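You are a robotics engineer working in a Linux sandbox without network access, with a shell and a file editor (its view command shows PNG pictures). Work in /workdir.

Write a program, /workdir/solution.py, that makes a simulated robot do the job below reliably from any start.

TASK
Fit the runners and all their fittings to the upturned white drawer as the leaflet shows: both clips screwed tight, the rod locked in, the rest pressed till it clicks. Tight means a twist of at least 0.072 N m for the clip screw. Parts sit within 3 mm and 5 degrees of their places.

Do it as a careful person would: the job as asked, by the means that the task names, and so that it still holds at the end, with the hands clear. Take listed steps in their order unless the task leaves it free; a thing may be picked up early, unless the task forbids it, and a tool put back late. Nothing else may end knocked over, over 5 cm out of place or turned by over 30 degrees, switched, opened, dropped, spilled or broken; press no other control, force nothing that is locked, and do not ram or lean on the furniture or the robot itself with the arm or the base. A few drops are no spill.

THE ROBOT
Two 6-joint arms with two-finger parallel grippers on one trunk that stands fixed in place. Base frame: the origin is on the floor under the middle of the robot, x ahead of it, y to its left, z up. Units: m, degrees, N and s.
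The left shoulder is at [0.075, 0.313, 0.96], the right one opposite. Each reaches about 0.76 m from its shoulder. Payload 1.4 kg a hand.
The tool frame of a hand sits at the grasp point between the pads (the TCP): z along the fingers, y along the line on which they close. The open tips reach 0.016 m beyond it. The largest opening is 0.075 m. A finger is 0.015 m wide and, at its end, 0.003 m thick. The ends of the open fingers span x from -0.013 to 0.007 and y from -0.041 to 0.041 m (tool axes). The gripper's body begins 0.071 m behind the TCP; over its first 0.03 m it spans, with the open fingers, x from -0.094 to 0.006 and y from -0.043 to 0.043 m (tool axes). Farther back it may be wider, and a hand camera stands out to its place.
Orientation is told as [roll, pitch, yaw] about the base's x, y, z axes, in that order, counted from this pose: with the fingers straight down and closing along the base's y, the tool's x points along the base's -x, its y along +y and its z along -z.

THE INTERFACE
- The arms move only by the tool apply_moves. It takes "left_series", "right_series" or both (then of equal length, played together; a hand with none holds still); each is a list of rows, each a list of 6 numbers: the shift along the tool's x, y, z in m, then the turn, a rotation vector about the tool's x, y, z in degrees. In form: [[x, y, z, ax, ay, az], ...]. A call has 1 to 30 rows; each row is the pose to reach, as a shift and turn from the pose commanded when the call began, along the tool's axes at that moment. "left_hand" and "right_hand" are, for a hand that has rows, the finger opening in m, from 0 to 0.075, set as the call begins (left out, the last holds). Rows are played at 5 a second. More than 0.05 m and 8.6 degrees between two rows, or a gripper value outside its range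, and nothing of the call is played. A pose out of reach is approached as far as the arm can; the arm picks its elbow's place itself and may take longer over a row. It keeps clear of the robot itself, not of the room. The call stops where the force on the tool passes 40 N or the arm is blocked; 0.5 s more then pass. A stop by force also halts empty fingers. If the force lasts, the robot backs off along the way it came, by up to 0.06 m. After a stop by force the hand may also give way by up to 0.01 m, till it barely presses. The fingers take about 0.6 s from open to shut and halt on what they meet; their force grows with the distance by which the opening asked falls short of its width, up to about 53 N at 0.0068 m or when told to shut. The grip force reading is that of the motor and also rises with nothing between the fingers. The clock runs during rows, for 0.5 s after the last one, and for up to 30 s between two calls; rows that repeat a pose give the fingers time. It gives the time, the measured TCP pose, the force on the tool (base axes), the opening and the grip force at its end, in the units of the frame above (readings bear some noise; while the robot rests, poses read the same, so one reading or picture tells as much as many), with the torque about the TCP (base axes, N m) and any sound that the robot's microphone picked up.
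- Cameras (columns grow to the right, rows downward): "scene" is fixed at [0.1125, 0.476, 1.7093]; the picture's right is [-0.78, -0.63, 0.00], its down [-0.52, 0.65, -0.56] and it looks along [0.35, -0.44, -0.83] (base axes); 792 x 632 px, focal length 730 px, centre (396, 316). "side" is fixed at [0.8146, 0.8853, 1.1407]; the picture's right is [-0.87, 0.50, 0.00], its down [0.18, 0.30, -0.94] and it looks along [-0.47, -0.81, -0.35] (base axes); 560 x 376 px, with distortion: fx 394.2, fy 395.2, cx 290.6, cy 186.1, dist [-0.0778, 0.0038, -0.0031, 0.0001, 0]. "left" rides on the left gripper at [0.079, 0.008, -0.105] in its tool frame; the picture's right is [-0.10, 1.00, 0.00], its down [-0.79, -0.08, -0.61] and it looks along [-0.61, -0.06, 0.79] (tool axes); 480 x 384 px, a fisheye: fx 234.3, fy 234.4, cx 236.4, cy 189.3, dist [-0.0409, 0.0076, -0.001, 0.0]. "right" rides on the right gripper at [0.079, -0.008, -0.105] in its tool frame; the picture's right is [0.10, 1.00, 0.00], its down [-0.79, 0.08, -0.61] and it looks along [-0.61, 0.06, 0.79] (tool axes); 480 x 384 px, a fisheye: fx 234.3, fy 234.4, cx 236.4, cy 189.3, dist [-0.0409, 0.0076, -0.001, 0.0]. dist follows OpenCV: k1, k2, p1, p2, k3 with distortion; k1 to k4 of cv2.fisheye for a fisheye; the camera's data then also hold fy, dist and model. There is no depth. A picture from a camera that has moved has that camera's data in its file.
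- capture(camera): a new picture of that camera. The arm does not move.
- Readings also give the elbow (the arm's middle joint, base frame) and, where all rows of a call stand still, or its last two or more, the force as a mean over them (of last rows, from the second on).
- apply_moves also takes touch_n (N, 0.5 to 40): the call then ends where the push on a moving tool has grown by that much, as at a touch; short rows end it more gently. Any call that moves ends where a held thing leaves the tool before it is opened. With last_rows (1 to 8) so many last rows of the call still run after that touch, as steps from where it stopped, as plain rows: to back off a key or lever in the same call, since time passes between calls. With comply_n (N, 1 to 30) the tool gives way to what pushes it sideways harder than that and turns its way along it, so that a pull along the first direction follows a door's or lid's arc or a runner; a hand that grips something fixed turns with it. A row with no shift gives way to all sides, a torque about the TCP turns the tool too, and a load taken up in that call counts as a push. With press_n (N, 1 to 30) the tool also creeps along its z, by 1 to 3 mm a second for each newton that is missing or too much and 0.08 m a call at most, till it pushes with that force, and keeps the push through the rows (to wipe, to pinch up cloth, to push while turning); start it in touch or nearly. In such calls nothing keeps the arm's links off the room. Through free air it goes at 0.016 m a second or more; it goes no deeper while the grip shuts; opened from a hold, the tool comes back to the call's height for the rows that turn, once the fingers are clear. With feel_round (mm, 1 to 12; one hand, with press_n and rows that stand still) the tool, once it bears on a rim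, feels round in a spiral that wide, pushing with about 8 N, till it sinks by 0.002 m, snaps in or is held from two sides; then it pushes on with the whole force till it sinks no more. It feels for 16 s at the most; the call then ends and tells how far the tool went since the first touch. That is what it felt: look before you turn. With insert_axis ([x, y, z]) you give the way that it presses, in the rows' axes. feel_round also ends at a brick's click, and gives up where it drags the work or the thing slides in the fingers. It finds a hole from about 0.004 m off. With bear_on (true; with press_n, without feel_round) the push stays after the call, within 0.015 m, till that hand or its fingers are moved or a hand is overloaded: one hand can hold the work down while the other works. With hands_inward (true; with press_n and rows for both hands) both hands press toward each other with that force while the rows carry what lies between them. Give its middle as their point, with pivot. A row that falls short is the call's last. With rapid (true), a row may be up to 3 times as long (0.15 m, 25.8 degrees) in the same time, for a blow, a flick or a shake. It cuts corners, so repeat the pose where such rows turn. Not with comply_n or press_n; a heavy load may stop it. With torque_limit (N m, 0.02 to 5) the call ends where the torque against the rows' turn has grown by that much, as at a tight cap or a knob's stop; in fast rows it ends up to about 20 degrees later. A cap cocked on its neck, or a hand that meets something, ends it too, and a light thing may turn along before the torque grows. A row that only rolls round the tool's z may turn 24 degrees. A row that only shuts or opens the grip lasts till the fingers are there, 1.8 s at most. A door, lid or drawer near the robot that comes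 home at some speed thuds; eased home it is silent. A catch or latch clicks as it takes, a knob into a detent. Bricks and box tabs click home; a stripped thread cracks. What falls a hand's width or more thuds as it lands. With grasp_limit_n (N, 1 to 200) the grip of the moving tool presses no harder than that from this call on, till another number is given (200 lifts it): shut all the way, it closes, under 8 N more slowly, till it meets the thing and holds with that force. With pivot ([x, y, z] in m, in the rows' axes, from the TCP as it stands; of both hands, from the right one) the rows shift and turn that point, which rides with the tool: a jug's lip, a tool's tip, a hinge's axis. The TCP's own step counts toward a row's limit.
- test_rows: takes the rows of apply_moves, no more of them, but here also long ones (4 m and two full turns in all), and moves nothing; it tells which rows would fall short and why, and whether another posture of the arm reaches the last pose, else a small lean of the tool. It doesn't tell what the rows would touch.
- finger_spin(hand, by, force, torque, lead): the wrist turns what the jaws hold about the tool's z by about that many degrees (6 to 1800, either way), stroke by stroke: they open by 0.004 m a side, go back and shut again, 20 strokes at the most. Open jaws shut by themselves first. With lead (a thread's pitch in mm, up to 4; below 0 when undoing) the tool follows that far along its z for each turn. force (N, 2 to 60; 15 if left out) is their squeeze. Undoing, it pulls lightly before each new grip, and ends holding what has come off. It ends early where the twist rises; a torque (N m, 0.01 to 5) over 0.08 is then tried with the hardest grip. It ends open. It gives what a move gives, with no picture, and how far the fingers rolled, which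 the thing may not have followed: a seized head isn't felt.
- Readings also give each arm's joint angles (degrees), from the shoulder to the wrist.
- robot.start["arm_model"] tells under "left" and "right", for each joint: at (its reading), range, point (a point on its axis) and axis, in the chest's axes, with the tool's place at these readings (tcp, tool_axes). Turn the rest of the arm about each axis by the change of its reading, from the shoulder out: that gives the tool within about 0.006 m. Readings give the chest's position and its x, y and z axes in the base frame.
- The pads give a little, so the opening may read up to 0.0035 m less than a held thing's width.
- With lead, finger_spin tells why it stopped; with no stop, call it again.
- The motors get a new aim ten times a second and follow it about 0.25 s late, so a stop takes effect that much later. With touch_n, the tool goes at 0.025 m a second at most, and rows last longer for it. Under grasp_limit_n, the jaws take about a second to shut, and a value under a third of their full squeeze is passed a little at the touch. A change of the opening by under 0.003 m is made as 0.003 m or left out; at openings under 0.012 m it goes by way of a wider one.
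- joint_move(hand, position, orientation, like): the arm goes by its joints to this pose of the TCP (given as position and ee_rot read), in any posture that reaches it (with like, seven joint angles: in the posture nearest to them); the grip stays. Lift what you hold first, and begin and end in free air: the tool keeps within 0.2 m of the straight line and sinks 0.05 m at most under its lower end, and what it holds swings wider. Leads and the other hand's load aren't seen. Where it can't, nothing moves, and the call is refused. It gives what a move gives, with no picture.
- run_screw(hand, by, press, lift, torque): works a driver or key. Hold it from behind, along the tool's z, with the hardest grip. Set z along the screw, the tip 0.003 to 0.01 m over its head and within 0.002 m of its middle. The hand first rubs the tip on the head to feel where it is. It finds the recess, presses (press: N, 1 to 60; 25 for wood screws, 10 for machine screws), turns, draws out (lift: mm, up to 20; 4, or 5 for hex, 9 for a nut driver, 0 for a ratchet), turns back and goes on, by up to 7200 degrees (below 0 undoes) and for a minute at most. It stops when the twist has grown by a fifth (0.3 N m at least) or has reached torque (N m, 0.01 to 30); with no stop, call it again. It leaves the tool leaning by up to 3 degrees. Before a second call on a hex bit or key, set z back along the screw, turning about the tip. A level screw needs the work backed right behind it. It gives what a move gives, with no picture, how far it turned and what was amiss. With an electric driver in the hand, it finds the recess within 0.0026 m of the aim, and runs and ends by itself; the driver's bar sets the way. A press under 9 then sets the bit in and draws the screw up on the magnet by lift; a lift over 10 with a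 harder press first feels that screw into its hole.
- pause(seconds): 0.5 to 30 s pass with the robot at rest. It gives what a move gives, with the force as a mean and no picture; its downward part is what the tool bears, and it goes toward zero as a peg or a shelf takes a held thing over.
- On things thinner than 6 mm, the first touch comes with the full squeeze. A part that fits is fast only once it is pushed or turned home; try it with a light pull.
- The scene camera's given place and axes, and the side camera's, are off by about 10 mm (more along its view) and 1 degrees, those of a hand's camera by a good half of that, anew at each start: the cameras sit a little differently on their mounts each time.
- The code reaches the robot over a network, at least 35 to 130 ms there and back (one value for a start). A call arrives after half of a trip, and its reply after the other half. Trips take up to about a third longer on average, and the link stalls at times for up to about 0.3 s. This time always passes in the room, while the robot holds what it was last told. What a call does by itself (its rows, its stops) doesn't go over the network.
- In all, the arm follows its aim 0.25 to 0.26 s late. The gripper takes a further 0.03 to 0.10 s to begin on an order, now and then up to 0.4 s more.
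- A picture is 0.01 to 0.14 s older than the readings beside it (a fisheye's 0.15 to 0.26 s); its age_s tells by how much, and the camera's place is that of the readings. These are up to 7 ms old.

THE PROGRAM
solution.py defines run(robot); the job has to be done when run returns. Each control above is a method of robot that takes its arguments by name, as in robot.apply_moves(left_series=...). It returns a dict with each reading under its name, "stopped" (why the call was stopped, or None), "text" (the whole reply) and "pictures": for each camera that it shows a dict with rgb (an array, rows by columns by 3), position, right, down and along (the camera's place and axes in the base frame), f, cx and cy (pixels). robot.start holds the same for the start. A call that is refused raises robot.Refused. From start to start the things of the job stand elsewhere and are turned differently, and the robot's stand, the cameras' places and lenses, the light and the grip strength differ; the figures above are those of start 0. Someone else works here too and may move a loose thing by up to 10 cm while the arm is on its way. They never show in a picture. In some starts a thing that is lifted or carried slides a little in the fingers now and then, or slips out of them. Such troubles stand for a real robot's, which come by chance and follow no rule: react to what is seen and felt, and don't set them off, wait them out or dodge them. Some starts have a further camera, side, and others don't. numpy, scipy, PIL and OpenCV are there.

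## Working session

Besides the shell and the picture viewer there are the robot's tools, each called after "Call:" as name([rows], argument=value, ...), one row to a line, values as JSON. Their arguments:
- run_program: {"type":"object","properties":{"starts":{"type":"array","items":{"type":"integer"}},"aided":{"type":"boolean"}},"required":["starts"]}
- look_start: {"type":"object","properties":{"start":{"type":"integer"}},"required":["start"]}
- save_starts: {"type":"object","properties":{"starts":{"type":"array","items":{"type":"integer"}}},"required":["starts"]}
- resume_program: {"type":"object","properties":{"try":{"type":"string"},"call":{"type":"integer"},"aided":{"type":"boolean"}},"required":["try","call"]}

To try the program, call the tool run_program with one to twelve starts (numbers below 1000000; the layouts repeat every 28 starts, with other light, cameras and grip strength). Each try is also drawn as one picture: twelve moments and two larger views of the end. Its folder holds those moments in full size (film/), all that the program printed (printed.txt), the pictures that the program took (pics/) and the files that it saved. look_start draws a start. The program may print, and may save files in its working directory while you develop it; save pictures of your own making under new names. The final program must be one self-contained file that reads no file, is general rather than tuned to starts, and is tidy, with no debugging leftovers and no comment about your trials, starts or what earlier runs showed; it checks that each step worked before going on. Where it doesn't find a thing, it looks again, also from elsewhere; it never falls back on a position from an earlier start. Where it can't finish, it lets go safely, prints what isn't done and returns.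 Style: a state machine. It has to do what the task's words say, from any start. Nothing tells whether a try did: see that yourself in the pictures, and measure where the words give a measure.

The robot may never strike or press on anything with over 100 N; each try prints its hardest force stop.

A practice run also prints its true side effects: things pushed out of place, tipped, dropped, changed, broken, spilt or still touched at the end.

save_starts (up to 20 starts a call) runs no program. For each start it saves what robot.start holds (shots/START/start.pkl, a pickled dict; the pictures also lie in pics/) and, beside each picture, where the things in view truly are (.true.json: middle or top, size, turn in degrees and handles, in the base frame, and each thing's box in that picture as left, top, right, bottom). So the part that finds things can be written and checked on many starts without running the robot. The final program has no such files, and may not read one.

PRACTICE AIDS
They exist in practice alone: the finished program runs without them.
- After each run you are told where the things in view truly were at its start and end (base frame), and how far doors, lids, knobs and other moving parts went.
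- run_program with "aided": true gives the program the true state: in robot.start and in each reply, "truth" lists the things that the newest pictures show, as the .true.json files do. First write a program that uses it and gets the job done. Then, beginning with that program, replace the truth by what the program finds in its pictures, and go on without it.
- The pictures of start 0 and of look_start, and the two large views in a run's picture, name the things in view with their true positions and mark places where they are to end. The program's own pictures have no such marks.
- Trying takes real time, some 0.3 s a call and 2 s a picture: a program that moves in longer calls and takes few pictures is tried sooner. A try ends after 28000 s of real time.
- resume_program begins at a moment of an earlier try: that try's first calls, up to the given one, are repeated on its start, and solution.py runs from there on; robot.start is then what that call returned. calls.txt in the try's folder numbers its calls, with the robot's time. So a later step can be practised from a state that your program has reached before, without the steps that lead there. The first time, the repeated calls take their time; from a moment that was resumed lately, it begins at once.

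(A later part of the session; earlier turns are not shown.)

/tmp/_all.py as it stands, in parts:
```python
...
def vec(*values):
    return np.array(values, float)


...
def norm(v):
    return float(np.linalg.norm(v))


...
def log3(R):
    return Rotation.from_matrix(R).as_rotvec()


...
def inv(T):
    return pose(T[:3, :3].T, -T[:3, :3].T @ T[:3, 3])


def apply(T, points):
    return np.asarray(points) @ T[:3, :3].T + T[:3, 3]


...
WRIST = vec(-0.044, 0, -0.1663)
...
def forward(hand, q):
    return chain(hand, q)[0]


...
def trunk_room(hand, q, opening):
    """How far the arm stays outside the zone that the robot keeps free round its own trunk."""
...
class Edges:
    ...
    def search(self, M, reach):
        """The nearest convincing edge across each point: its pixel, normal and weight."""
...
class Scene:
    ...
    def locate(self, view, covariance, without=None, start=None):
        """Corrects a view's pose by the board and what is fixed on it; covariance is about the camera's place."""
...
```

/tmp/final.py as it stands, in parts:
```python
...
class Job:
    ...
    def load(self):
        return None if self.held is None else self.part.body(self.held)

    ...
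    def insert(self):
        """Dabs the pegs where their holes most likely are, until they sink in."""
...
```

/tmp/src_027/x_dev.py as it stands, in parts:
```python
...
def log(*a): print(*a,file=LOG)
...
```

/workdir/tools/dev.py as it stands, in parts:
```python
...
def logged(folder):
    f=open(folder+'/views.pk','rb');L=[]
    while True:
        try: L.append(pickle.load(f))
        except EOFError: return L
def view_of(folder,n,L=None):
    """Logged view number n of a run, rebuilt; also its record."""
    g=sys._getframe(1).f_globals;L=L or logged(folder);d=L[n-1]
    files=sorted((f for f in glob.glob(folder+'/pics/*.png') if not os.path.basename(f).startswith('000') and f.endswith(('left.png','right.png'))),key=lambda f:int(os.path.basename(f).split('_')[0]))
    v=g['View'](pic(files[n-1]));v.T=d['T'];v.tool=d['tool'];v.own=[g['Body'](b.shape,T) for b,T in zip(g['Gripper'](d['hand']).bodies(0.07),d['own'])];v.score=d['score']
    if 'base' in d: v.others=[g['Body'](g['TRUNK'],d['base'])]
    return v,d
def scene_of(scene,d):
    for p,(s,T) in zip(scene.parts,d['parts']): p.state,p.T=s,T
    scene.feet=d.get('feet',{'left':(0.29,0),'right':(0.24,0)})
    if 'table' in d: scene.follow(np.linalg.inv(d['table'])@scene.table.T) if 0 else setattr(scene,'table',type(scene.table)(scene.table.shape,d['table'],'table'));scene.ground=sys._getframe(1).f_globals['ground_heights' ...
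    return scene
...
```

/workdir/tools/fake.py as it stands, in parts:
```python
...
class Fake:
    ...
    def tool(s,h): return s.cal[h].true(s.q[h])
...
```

View /workdir/runs/034_start431/film/10_2629s.png

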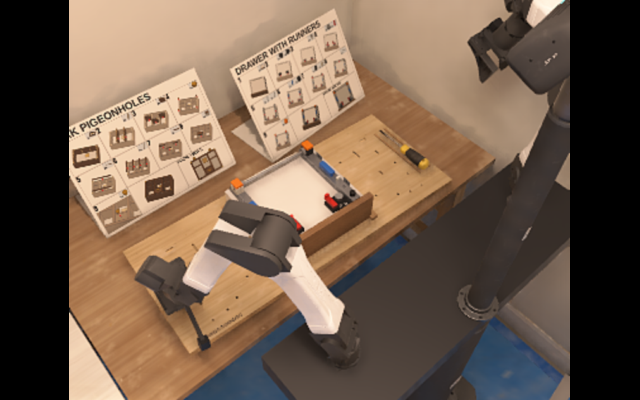

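View /workdir/v/b.png

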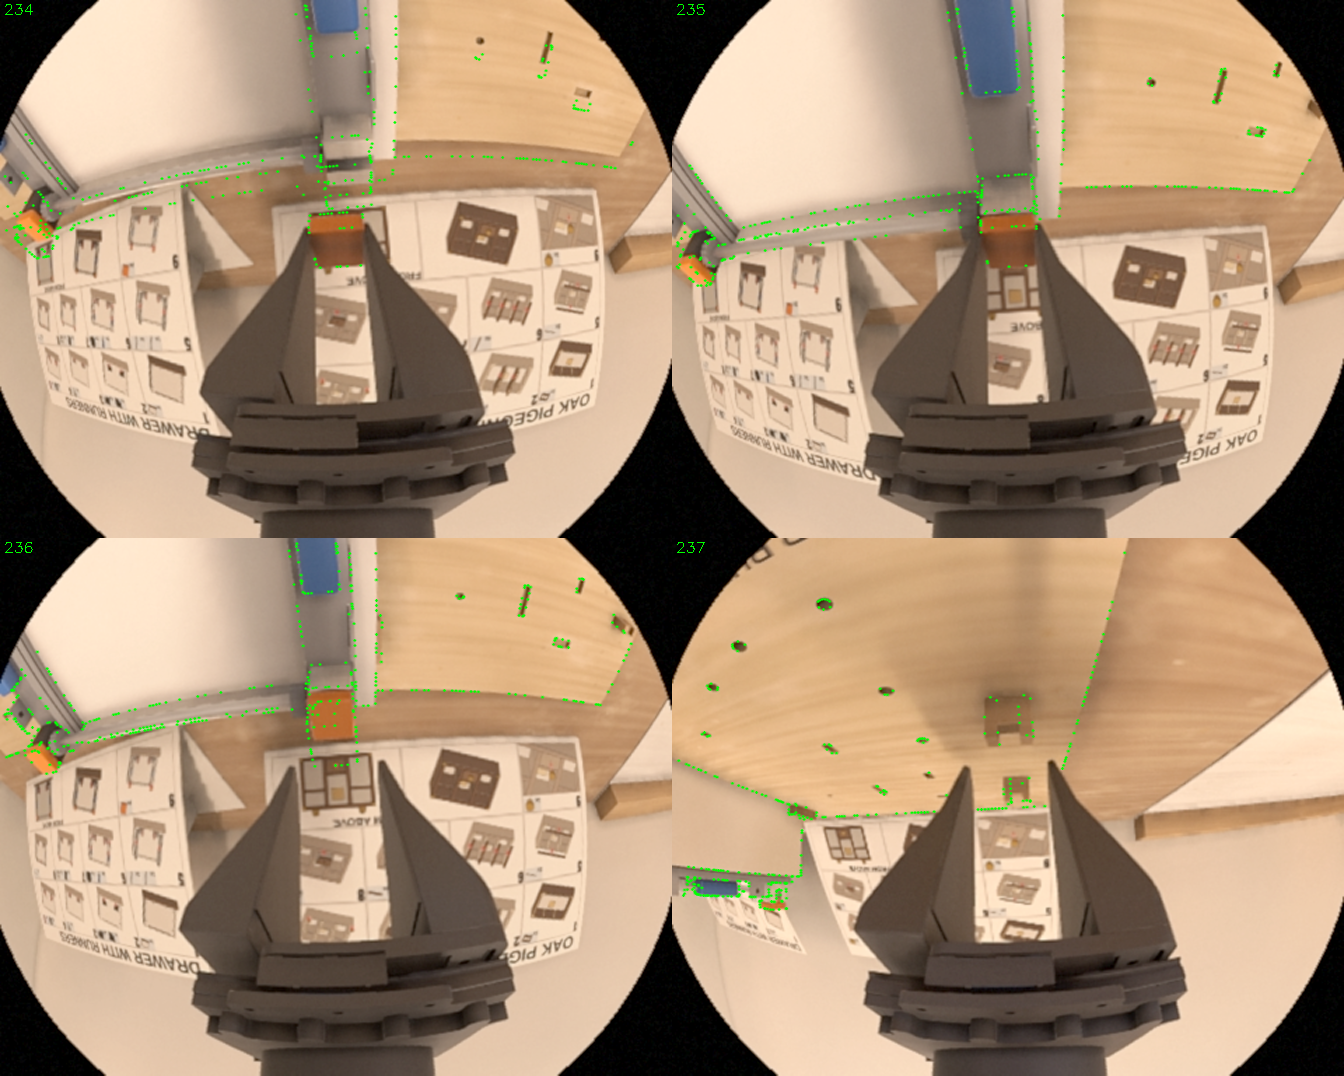

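```bash
cd /workdir; cat src/f_scene.py; grep -h " view " runs/034*/log.txt | awk '{s=$5; b=int(s*20)/20; h[b]++} END{for(k in h) print k,h[k]}' | sort -n | tr '\n' ';'
```

```text
# ---------------------------------------------------------------- what is known of the scene

class Part:
    """One part: where it belongs, where it is (T) and in what state: slot, loose, lost, held, set (in its holes) or home."""

    def __init__(self, kind, hand):
        self.kind, self.hand, self.side = kind, hand, SIGN[hand]
        self.name = kind.name if kind.name == 'rod' else f'{hand} {kind.name}'
        self.long = kind.name in ('runner', 'rod')
        self.shape = Shape(mirrored(kind.solids(self.side), self.side), 3 if self.long else 1.5)
        flip = vec(1, self.side, 1) * MM
        self.slot = pose(None, kind.slot * flip)
        self.seat = pose(turn(EZ, 90) if kind.name == 'rod' else None, kind.seat * flip)
        self.T, self.state = self.slot, 'slot'
        self.axis = EX if kind.name == 'rod' else EZ if kind.folds == ROUND else None
        spins = [np.eye(3)] if self.axis is None else [turn(self.axis, a) for a in range(0, 360, 15)]
        self.twins = np.array([turn(EZ, a) @ R for a in (0, 180)[:max(kind.folds, 1)] for R in spins])
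        self.hull = self.shape.V[ConvexHull(self.shape.V).vertices]
        self.balance = np.average([s.V.mean(0) for s in self.shape.solids], 0, [ConvexHull(s.V).volume for s in self.shape.solids])
        self.rests, self.grips = self._rests(), None
        self.pegs = vec(0, 0, 0) if kind.name == 'rod' else self.shape.V[self.shape.V[:, 2] < -MM].mean(0) * vec(1, 1, 0)
        self.glints = kind.name == 'screw'
        self.hint = self.doubted = self.presumed = None
        self.failed, self.spills, self.touched = [], [], False
        self.tries = self.hooked = self.turned = self.spared = 0

    def _rests(self):
        """The part's downward directions when it lies on a flat top, each with the tilt that it then survives."""
        V = self.hull
        if self.axis is not None:
            V = V[np.abs(V[:, 1]) < 0.01 * MM]
            V = np.vstack([V + 0.05 * EY, V - 0.05 * EY])
        hull, rests = ConvexHull(V), []
        for e in hull.equations:
            height = -(e[:3] @ self.balance + e[3])
            if any(between(e[:3], d) < 2 for down, _ in rests for d in self.twins @ down) or height > 0.04:
                continue
            flat = (V[np.abs(V @ e[:3] + e[3]) < 0.05 * MM] - self.balance) @ facing(e[:3]).T
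            margin = math.degrees(math.atan2(-ConvexHull(flat[:, :2]).equations[:, 2].max(), height))
            if margin > 2:
                rests.append((e[:3], margin))
        return rests

    def nearest_rest(self):
        """The number of the steady rest that is most like the way the part lies."""
        return int(np.argmax([(-self.twins @ down @ self.T[2, :3]).max() + (margin > 9) for down, margin in self.rests]))

    def body(self, T=None):
        return Body(self.shape, self.T if T is None else T, self.name)

    def nearest(self, T, goal):
        """Of the poses that look the same as T, the one nearest to goal."""
        R = max(T[:3, :3] @ self.twins, key=lambda R: np.sum(R * goal[:3, :3]))
        if self.axis is not None:
            R = R @ exp3(self.axis * (log3(R.T @ goal[:3, :3]) @ self.axis))
        return pose(R, T[:3, 3])

    def apart(self, A, B):
        """How far the part's farthest point moves from one pose to the other."""
        return float(np.linalg.norm(apply(self.nearest(A, B), self.hull) - apply(B, self.hull), axis=1).max())


def facing(down):
    """The least turn that makes this direction point down."""
    axis = np.cross(down, -EZ)
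    return turn(axis if norm(axis) > 1e-6 else EY, between(down, -EZ))


def foot_at(feet, y):
    """How far behind the board's first place the leaflets stand on the table; feet holds a line for each side."""
    left, right = (middle + slope * (y - 0.26 * SIGN[hand]) for hand, (middle, slope) in feet.items())
    return np.where(y > -0.005, left, right)


class Scene:
    def __init__(self):
        self.table = Body(Shape(table_solids(), 20), np.eye(4), 'table')
        self.board = Body(Shape(board_solids(), 4), np.eye(4), 'board')
        self.driver = Body(Shape(driver_solids(), 10), np.eye(4), 'driver')
        self.drawer = Body(Shape(drawer_solids(), 3), np.eye(4), 'drawer')
        self.parts = [Part(kind, hand) for kind in KINDS.values() for hand in SIGN if (kind.name, hand) != ('rod', 'right')]
        self.feet = {hand: (0.22, 0.0) for hand in SIGN}
        self.ground = ground_heights(self.table.T, self.feet)

    def follow(self, M):
        """Takes in that the board has slid by M, and with it the frame in which all is told."""
        self.table = self.table.moved(inv(M))
        self.ground = ground_heights(self.table.T, self.feet)
        for part in self.parts:
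            if part.hint is not None and part.hint[2] < BOARD_TOP * MM:
                x, y, z = apply(inv(M), part.hint)
                part.hint = vec(math.copysign(max(abs(x), 0.187), x) if abs(y) < 0.43 else x, y, z)

    def displaced(self, hand):
        """How much farther from the robot this hand's end of the board is than it was at first."""
        return apply(inv(self.table.T), HANDLE_Y * SIGN[hand] * EY)[0]

    def in_range(self, points):
        """Whether points lie where nothing but the table and the job's things is to be seen."""
        x, y, z = apply(inv(self.table.T), points).T
        behind = foot_at(self.feet, y) - 0.005 + 0.2 * (np.abs(y) > 0.56)
        on_board = (z > 0.01) & (np.abs(points[:, :2]) < (0.176, 0.431)).all(1)
        return on_board | (z > -0.001) & (x > -0.1945) & (x < behind) & (y > -0.6) & (y < 0.58)

    def part(self, kind, hand):
        return next(p for p in self.parts if p.kind.name == kind and p.hand == hand)

    def bodies(self, *states, without=None):
        return [p.body() for p in self.parts if p.state in states and p is not without]

    def landmarks(self, without=None):
        return [self.board, self.drawer] + self.bodies('slot', 'home', without=without)

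    def surroundings(self, without=None):
        return [self.table, self.driver] + self.bodies('loose', 'set', without=without)

    def locate(self, view, covariance, without=None, start=None):
        """Corrects a view's pose by the board and what is fixed on it; covariance is about the camera's place."""
        moving, fixed, eye = self.landmarks(without), self.surroundings(without), view.T[:3, 3]
        prior = np.linalg.inv(covariance)

        def merit(fit):
            x = offset_of(fit.M, eye)
            return fit.score - min(0.012 * x @ prior @ x, 0.15 if fit.count > 300 else 1.0)

        spread = view.focal[0] * (math.sqrt(np.trace(covariance[3:, 3:])) + math.sqrt(np.trace(covariance[:3, :3])) / 0.2)
        fits = [Fit([view], moving, fixed, eye, prior, start, (5, 3.5, 2.5, 1.5))]
        if merit(fits[0]) < 0.55 or spread > 10 and start is None:
            for start in best_swings(view, moving, fixed, min(max(2 * spread, 10), 36), (-4, -2, 0, 2, 4) if spread > 12 else (0,), 3):
                fits.append(Fit([view], moving, fixed, eye, prior, start, (10, 8, 6, 4, 2.5, 1.5)))
                if merit(fits[-1]) > 0.6:
                    break
        best = max(fits, key=merit)
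        return best, merit(best)


def about(covariance, old, new):
    """The covariance of a shift and turn about one point, told about another."""
    A = np.eye(6)
    A[:3, 3:] = np.cross(np.eye(3), new - old).T
    return A @ covariance @ A.T


def look(arm, scene, without=None, load=None):
    """A picture from the hand whose pose is found from the scene; the arm learns from it. load is a body in the tool frame."""
    view, tool = arm.view(), arm.pose()
    fingers = view.own
    view.own = fingers + ([] if load is None else [load.moved(inv(arm.mount))])
    eye = view.T[:3, 3]
    doubt = 4 * about(arm.calibration.doubt(arm.q), tool[:3, 3], eye)
    start = search_board(view, scene, np.eye(4), 0.09, 8)[1] if arm.calibration.last is None else None
    fit, view.score = scene.locate(view, doubt, without, start)
    if view.score > 0.4 and fit.count > 60:
        view.T = inv(fit.M) @ view.T
        tool = view.T @ inv(arm.mount)
        arm.calibration.learn(arm.q, arm.lag(), tool, *(about(C, eye, tool[:3, 3]) for C in (doubt, fit.covariance)))
    view.tool, view.own = tool, fingers
    return view


def search_board(view, scene, middle, reach, swing):
    """The score and the pose of the board that fits the view best, within this reach and swing of a pose."""
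    bodies = [scene.board, scene.drawer]
    edges = Edges(view, [b.moved(middle) for b in bodies], [scene.table.moved(middle)] + view.riders(), 150)
    if len(edges) < 20:
        return 0.0, middle
    steps = np.linspace(-reach, reach, 41 if reach < 0.1 else 61)
    shifts = np.array([[x, y, 0] for x in steps for y in steps])
    places, totals = [], []
    for yaw in np.linspace(-swing, swing, 2 * round(swing / 3) + 1):
        M = nudge(np.r_[0, 0, 0, 0, 0, math.radians(yaw)], middle[:3, 3])
        P, _, normal = edges.place(M)
        pixels = view.project((P[:, None] + shifts).reshape(-1, 3))
        pure = edges.response(pixels.reshape(len(P), -1, 2), normal, 2.5)[1] * view.inside(pixels).reshape(len(P), -1)
        totals.append(edges.weight @ (pure ** 2 / (pure ** 2 + 2.0 ** 2)))
        places += [shifted(M @ middle, shift) for shift in shifts]
    found = []
    for i in np.argsort(-np.concatenate(totals))[:200]:
        if len(found) < 4 and all(gap(places[i], T)[0] > 0.1 * reach + 0.005 for _, T, _ in found):
            fit = Fit([view], [b.moved(places[i]) for b in bodies], [], places[i][:3, 3], stiffness(0.02, 2),
                      None, (14, 10, 8, 6, 4, 2.5, 1.5))
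            found.append((fit.score * (fit.count > 150), places[i], fit.M @ places[i]))
    return max(found, key=lambda f: f[0])[::2]


def find_board(pictures, scene):
    """The board's pose in the base frame from the first picture that shows it, or None."""
    for camera in ('scene', 'side', 'left', 'right'):
        if camera in pictures:
            view = View(pictures[camera])
            score, T = search_board(view, scene, pose(None, (0.45, 0, TABLE_HEIGHT)), 0.24, 18)
            if score > 0.35:
                eye = view.T[:3, 3]
                ray = T[:3, 3] - eye
                return pose(turn(EZ, math.degrees(math.atan2(T[1, 0], T[0, 0]))), eye + ray * (TABLE_HEIGHT - eye[2]) / ray[2])
    return None
0 2;0.05 1;0.1 1;0.25 1;0.3 1;0.35 2;0.4 4;0.45 15;0.5 19;0.55 153;0.6 427;0.65 667;0.7 559;0.75 257;0.8 58;0.85 30;0.9 18;0.95 9;
```

```bash
cd /workdir; export OMP_NUM_THREADS=1; grep " view " runs/034*/log.txt | awk '$6<0.45' | cut -c1-120; cat > /tmp/t.py <<'E'
import sys;sys.path.insert(0,'/workdir/tools');from dev import *
load('a_base','b_shapes','c_vision','d_models','e_arm','f_scene','g_space')
folder='/workdir/runs/034_start431';L=logged(folder);scene=Scene()
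for n in (234,):
    v,d=view_of(folder,n,L);scene_of(scene,d);part=[p for p in scene.parts if p.name==d['part']][0]
    for s,a in((0.002,0.4),(0.004,0.8),(0.008,1.6)):
        C=np.diag(np.r_[[s]*3,np.radians([a]*3)]**2)
        f,m=scene.locate(v,C,part);T=inv(f.M)@v.T;tool=T@inv(d['mount'])
        print(n,s,round(f.score,2),round(m,2),f.count,(tool-d['tool'])[:3,3]*1e3,np.degrees(log3(tool[:3,:3]@d['tool'][:3,:3].T)))
for n in range(225,238): print(n,L[n-1]['hand'],np.degrees(L[n-1]['q']).round(1),round(L[n-1]['score'],2),L[n-1]['tool'][:3,3]*1e3)
E
python /tmp/t.py
```

```text
runs/034_start426/log.txt: 1058   view 75 #477 0.44 [-3.2 0.7 -1.8 -0.1 0.0 -0.1]
runs/034_start426/log.txt: 1250   view 104 #574 0.31 [0.0 0.0 0.0 0.0 0.0 0.0]
runs/034_start426/log.txt: 1256   view 105 #576 0.26 [0.0 0.0 0.0 0.0 0.0 0.0]
runs/034_start426/log.txt: 1293   view 113 #592 0.36 [0.0 0.0 0.0 0.0 0.0 0.0]
runs/034_start431/log.txt:   19   view 4 #11 0.43 [-0.4 -1.3 0.6 -0.1 -0.4 0.1]
runs/034_start431/log.txt: 1916   view 170 #873 0.4 [0.0 0.0 -0.7 0.1 0.0 -0.1]
runs/034_start431/log.txt: 2533   view 234 #1138 0.38 [0.0 0.0 0.0 0.0 0.0 0.0]
runs/034_start437/log.txt: 2010   view 178 #873 0 [0.0 0.0 0.0 0.0 0.0 0.0]
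runs/034_start438/log.txt: 1876   view 163 #884 0 [0.0 0.0 0.0 0.0 0.0 0.0]
runs/034_start438/log.txt: 1958   view 170 #917 0.43 [0.1 2.2 0.4 -0.2 0.0 -0.0]
runs/034_start446/log.txt: 2074   view 174 #933 0.13 [0.0 0.0 0.0 0.0 0.0 0.0]
runs/034_start446/log.txt: 2113   view 175 #953 0.09 [0.0 0.0 0.0 0.0 0.0 0.0]
234 0.002 0.68 0.53 726 [ 6.0208 -1.7506  8.7544] [-0.3548 -1.583  -0.1028]
234 0.004 0.68 0.59 699 [ 5.8462 -1.7452  8.8362] [-0.3546 -1.6749 -0.0844]
234 0.008 0.67 0.64 741 [ 5.7214 -1.7274  8.8724] [-0.3676 -1.7163 -0.0875]
225 right [ 25.2  33.8 102.   47.9 -31.6 -72.5] 0.66 [-110.3595 -194.6154   83.7977]
226 right [ 25.2  32.4 106.   31.1   4.1  26.1] 0.57 [ -66.4865 -223.9382   72.3089]
227 right [ 31.6  20.1 134.3   3.9  13.2  28.2] 0.6 [-115.7747 -238.3599   54.8766]
228 right [ 32.3  23.7 136.6  -4.2  14.8  28.7] 0.63 [-113.116  -236.2347   36.1251]
229 right [29.8 62.5 33.1 60.3 13.2 29.1] 0.67 [  91.6475 -112.335   160.7833]
230 right [30.3 57.5 47.5 49.3 14.7 28.4] 0.59 [  90.4972 -113.7934  143.2682]
231 right [30.1 57.  42.6 54.1 14.2 28.1] 0.64 [  90.2443 -114.556   168.0518]
232 left [ 16.6  28.7 118.6  19.1   7.   17.4] 0.61 [-96.2799 301.5378  53.5441]
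233 left [ 16.9  30.9 120.6  13.8   7.8  18.1] 0.62 [-95.1036 301.1387  36.7876]
234 left [-11.2  61.2  33.6  68.7  -2.3  -8.9] 0.38 [ 99.2505 108.2535 163.7891]
235 left [-10.7  68.3  24.5  74.2  -1.9  -9.1] 0.45 [ 94.8282 113.6059 142.693 ]
236 left [-10.4  65.7  20.2  78.8  -1.9  -9.5] 0.59 [ 93.3434 115.8747 185.0279]
237 left [ 32.1  31.3 120.2  -1.7  21.5  26.7] 0.64 [-63.593  394.0909  60.1401]
```

```bash
cd /workdir; export OMP_NUM_THREADS=1; cat > /tmp/t.py <<'E'
import sys,re;sys.path.insert(0,'/workdir/tools');from dev import *
load('a_base','b_shapes','c_vision','d_models','e_arm','f_scene','g_space')
big=0;tot=0
for run in sorted(glob.glob('runs/03[134]_start*')):
    L=logged(run);n=0;take='';name=''
    for line in open(run+'/log.txt'):
        m=re.search(r' view (\d+) #\d+ \S+ \[(.*)\]',line)
        if m:
            n=int(m[1]);tot+=1;big+=np.linalg.norm([float(x) for x in m[2].split()[:3]])>5
        if ' == ' in line: name=' '.join(line.split()[2:4])+' '+line[line.index('['):line.index(']')+1]
        if ' take ' in line: take=' '.join(line.split()[2:8])
        if ' shut ' in line:
            d=L[n-1];T=forward(d['hand'],d['q']);w=apply(T,WRIST)
            if w[0]<0.2 and w[2]<0.9: print(run[5:],line.split()[0],'ok ',name,take,(w*1e3).round(0),round(float(trunk_room(d['hand'],d['q'][None],vec(0.03))[0]*1e3)))
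        if 'TROUBLE grasp' in line: print(run[5:],line.split()[0],'BAD',name,take,line.split()[-2:])
print(big,tot)
E
python /tmp/t.py | cut -c1-170
```

```text
031_start371 1309 BAD right buffer [-185.6 -263.7 7.5] R 1.7/11.4 w16 o30 lean50c cz-0.0 ['(grasp', 'reach)']
031_start386 1533 BAD left buffer [-107.6 229.2 25.5] L 2.4/3.4 w15 o30 lean60c cz-0.0 ['(grasp', 'hover)']
033_start345 246 BAD left screw [-135.0 345.0 19.0] L 2.1/2.2 w9 o23 lean5c cz0.0 ['(grasp', 'hover)']
033_start361 968 BAD left buffer [-77.8 440.6 7.4] L 0.8/3.5 w16 o30 lean20f cz-0.0 ['Trouble()', '(grasp)']
033_start405 2510 BAD left lock [318.7 305.8 6.9] L 1.8/5.8 w22 o36 lean50c cz0.0 ['(grasp', 'rise)']
033_start406 278 ok  left wheel [-188.4 380.9 13.8] L 3.8/14.1 w22 o31 lean30f cz0.3 [ 65. 575. 888.] 33
033_start406 304 ok  left wheel [-185.2 374.3 8.2] L 2.3/3.4 w22 o36 lean70f cz0.0 [-41. 471. 759.] 12
033_start406 729 ok  left screw [-237.1 307.4 3.4] L 7.5/9.3 w9 o14 lean52f cz-0.0 [ 19. 547. 814.] 3
033_start407 189 BAD right screw [-135.0 -345.0 19.0] R 2.1/2.4 w9 o23 lean5f cz0.0 ['(grasp', 'hover)']
033_start412 446 BAD left lever [-32.3 -5.7 91.5] L 2.5/5.3 w42 o56 lean61c cz0.0 ['(grasp', 'hover)']
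033_start412 461 BAD left lever [-32.3 -5.7 91.5] L 6.5/9.3 w42 o56 lean61c cz0.0 ['(grasp', 'hover)']
034_start428 1107 BAD right wheel [-184.5 -362.4 7.6] R 0.8/0.9 w22 o36 lean50c cz0.0 ['(grasp', 'reach)']
034_start431 1435 BAD left buffer [-212.8 190.1 7.9] L 3.1/4.2 w16 o25 lean61c cz0.3 ['(grasp', 'hover)']
034_start431 1581 BAD left buffer [-220.3 186.0 7.7] L 3.1/4.2 w16 o25 lean62c cz0.3 ['(grasp', 'hover)']
034_start431 1607 BAD left buffer [-220.3 186.0 7.7] L 4.8/6.9 w16 o30 lean50c cz0.0 ['(grasp', 'hover)']
034_start438 1762 BAD left damper [-91.4 290.2 25.6] L 1.6/10.4 w22 o36 lean48c cz-0.0 ['(grasp', 'hover)']
034_start438 2202 BAD right bearing [4.6 -332.9 30.5] R 0.7/1.1 w22 o36 lean38c cz-0.5 ['(grasp', 'reach)']
125 6972
```

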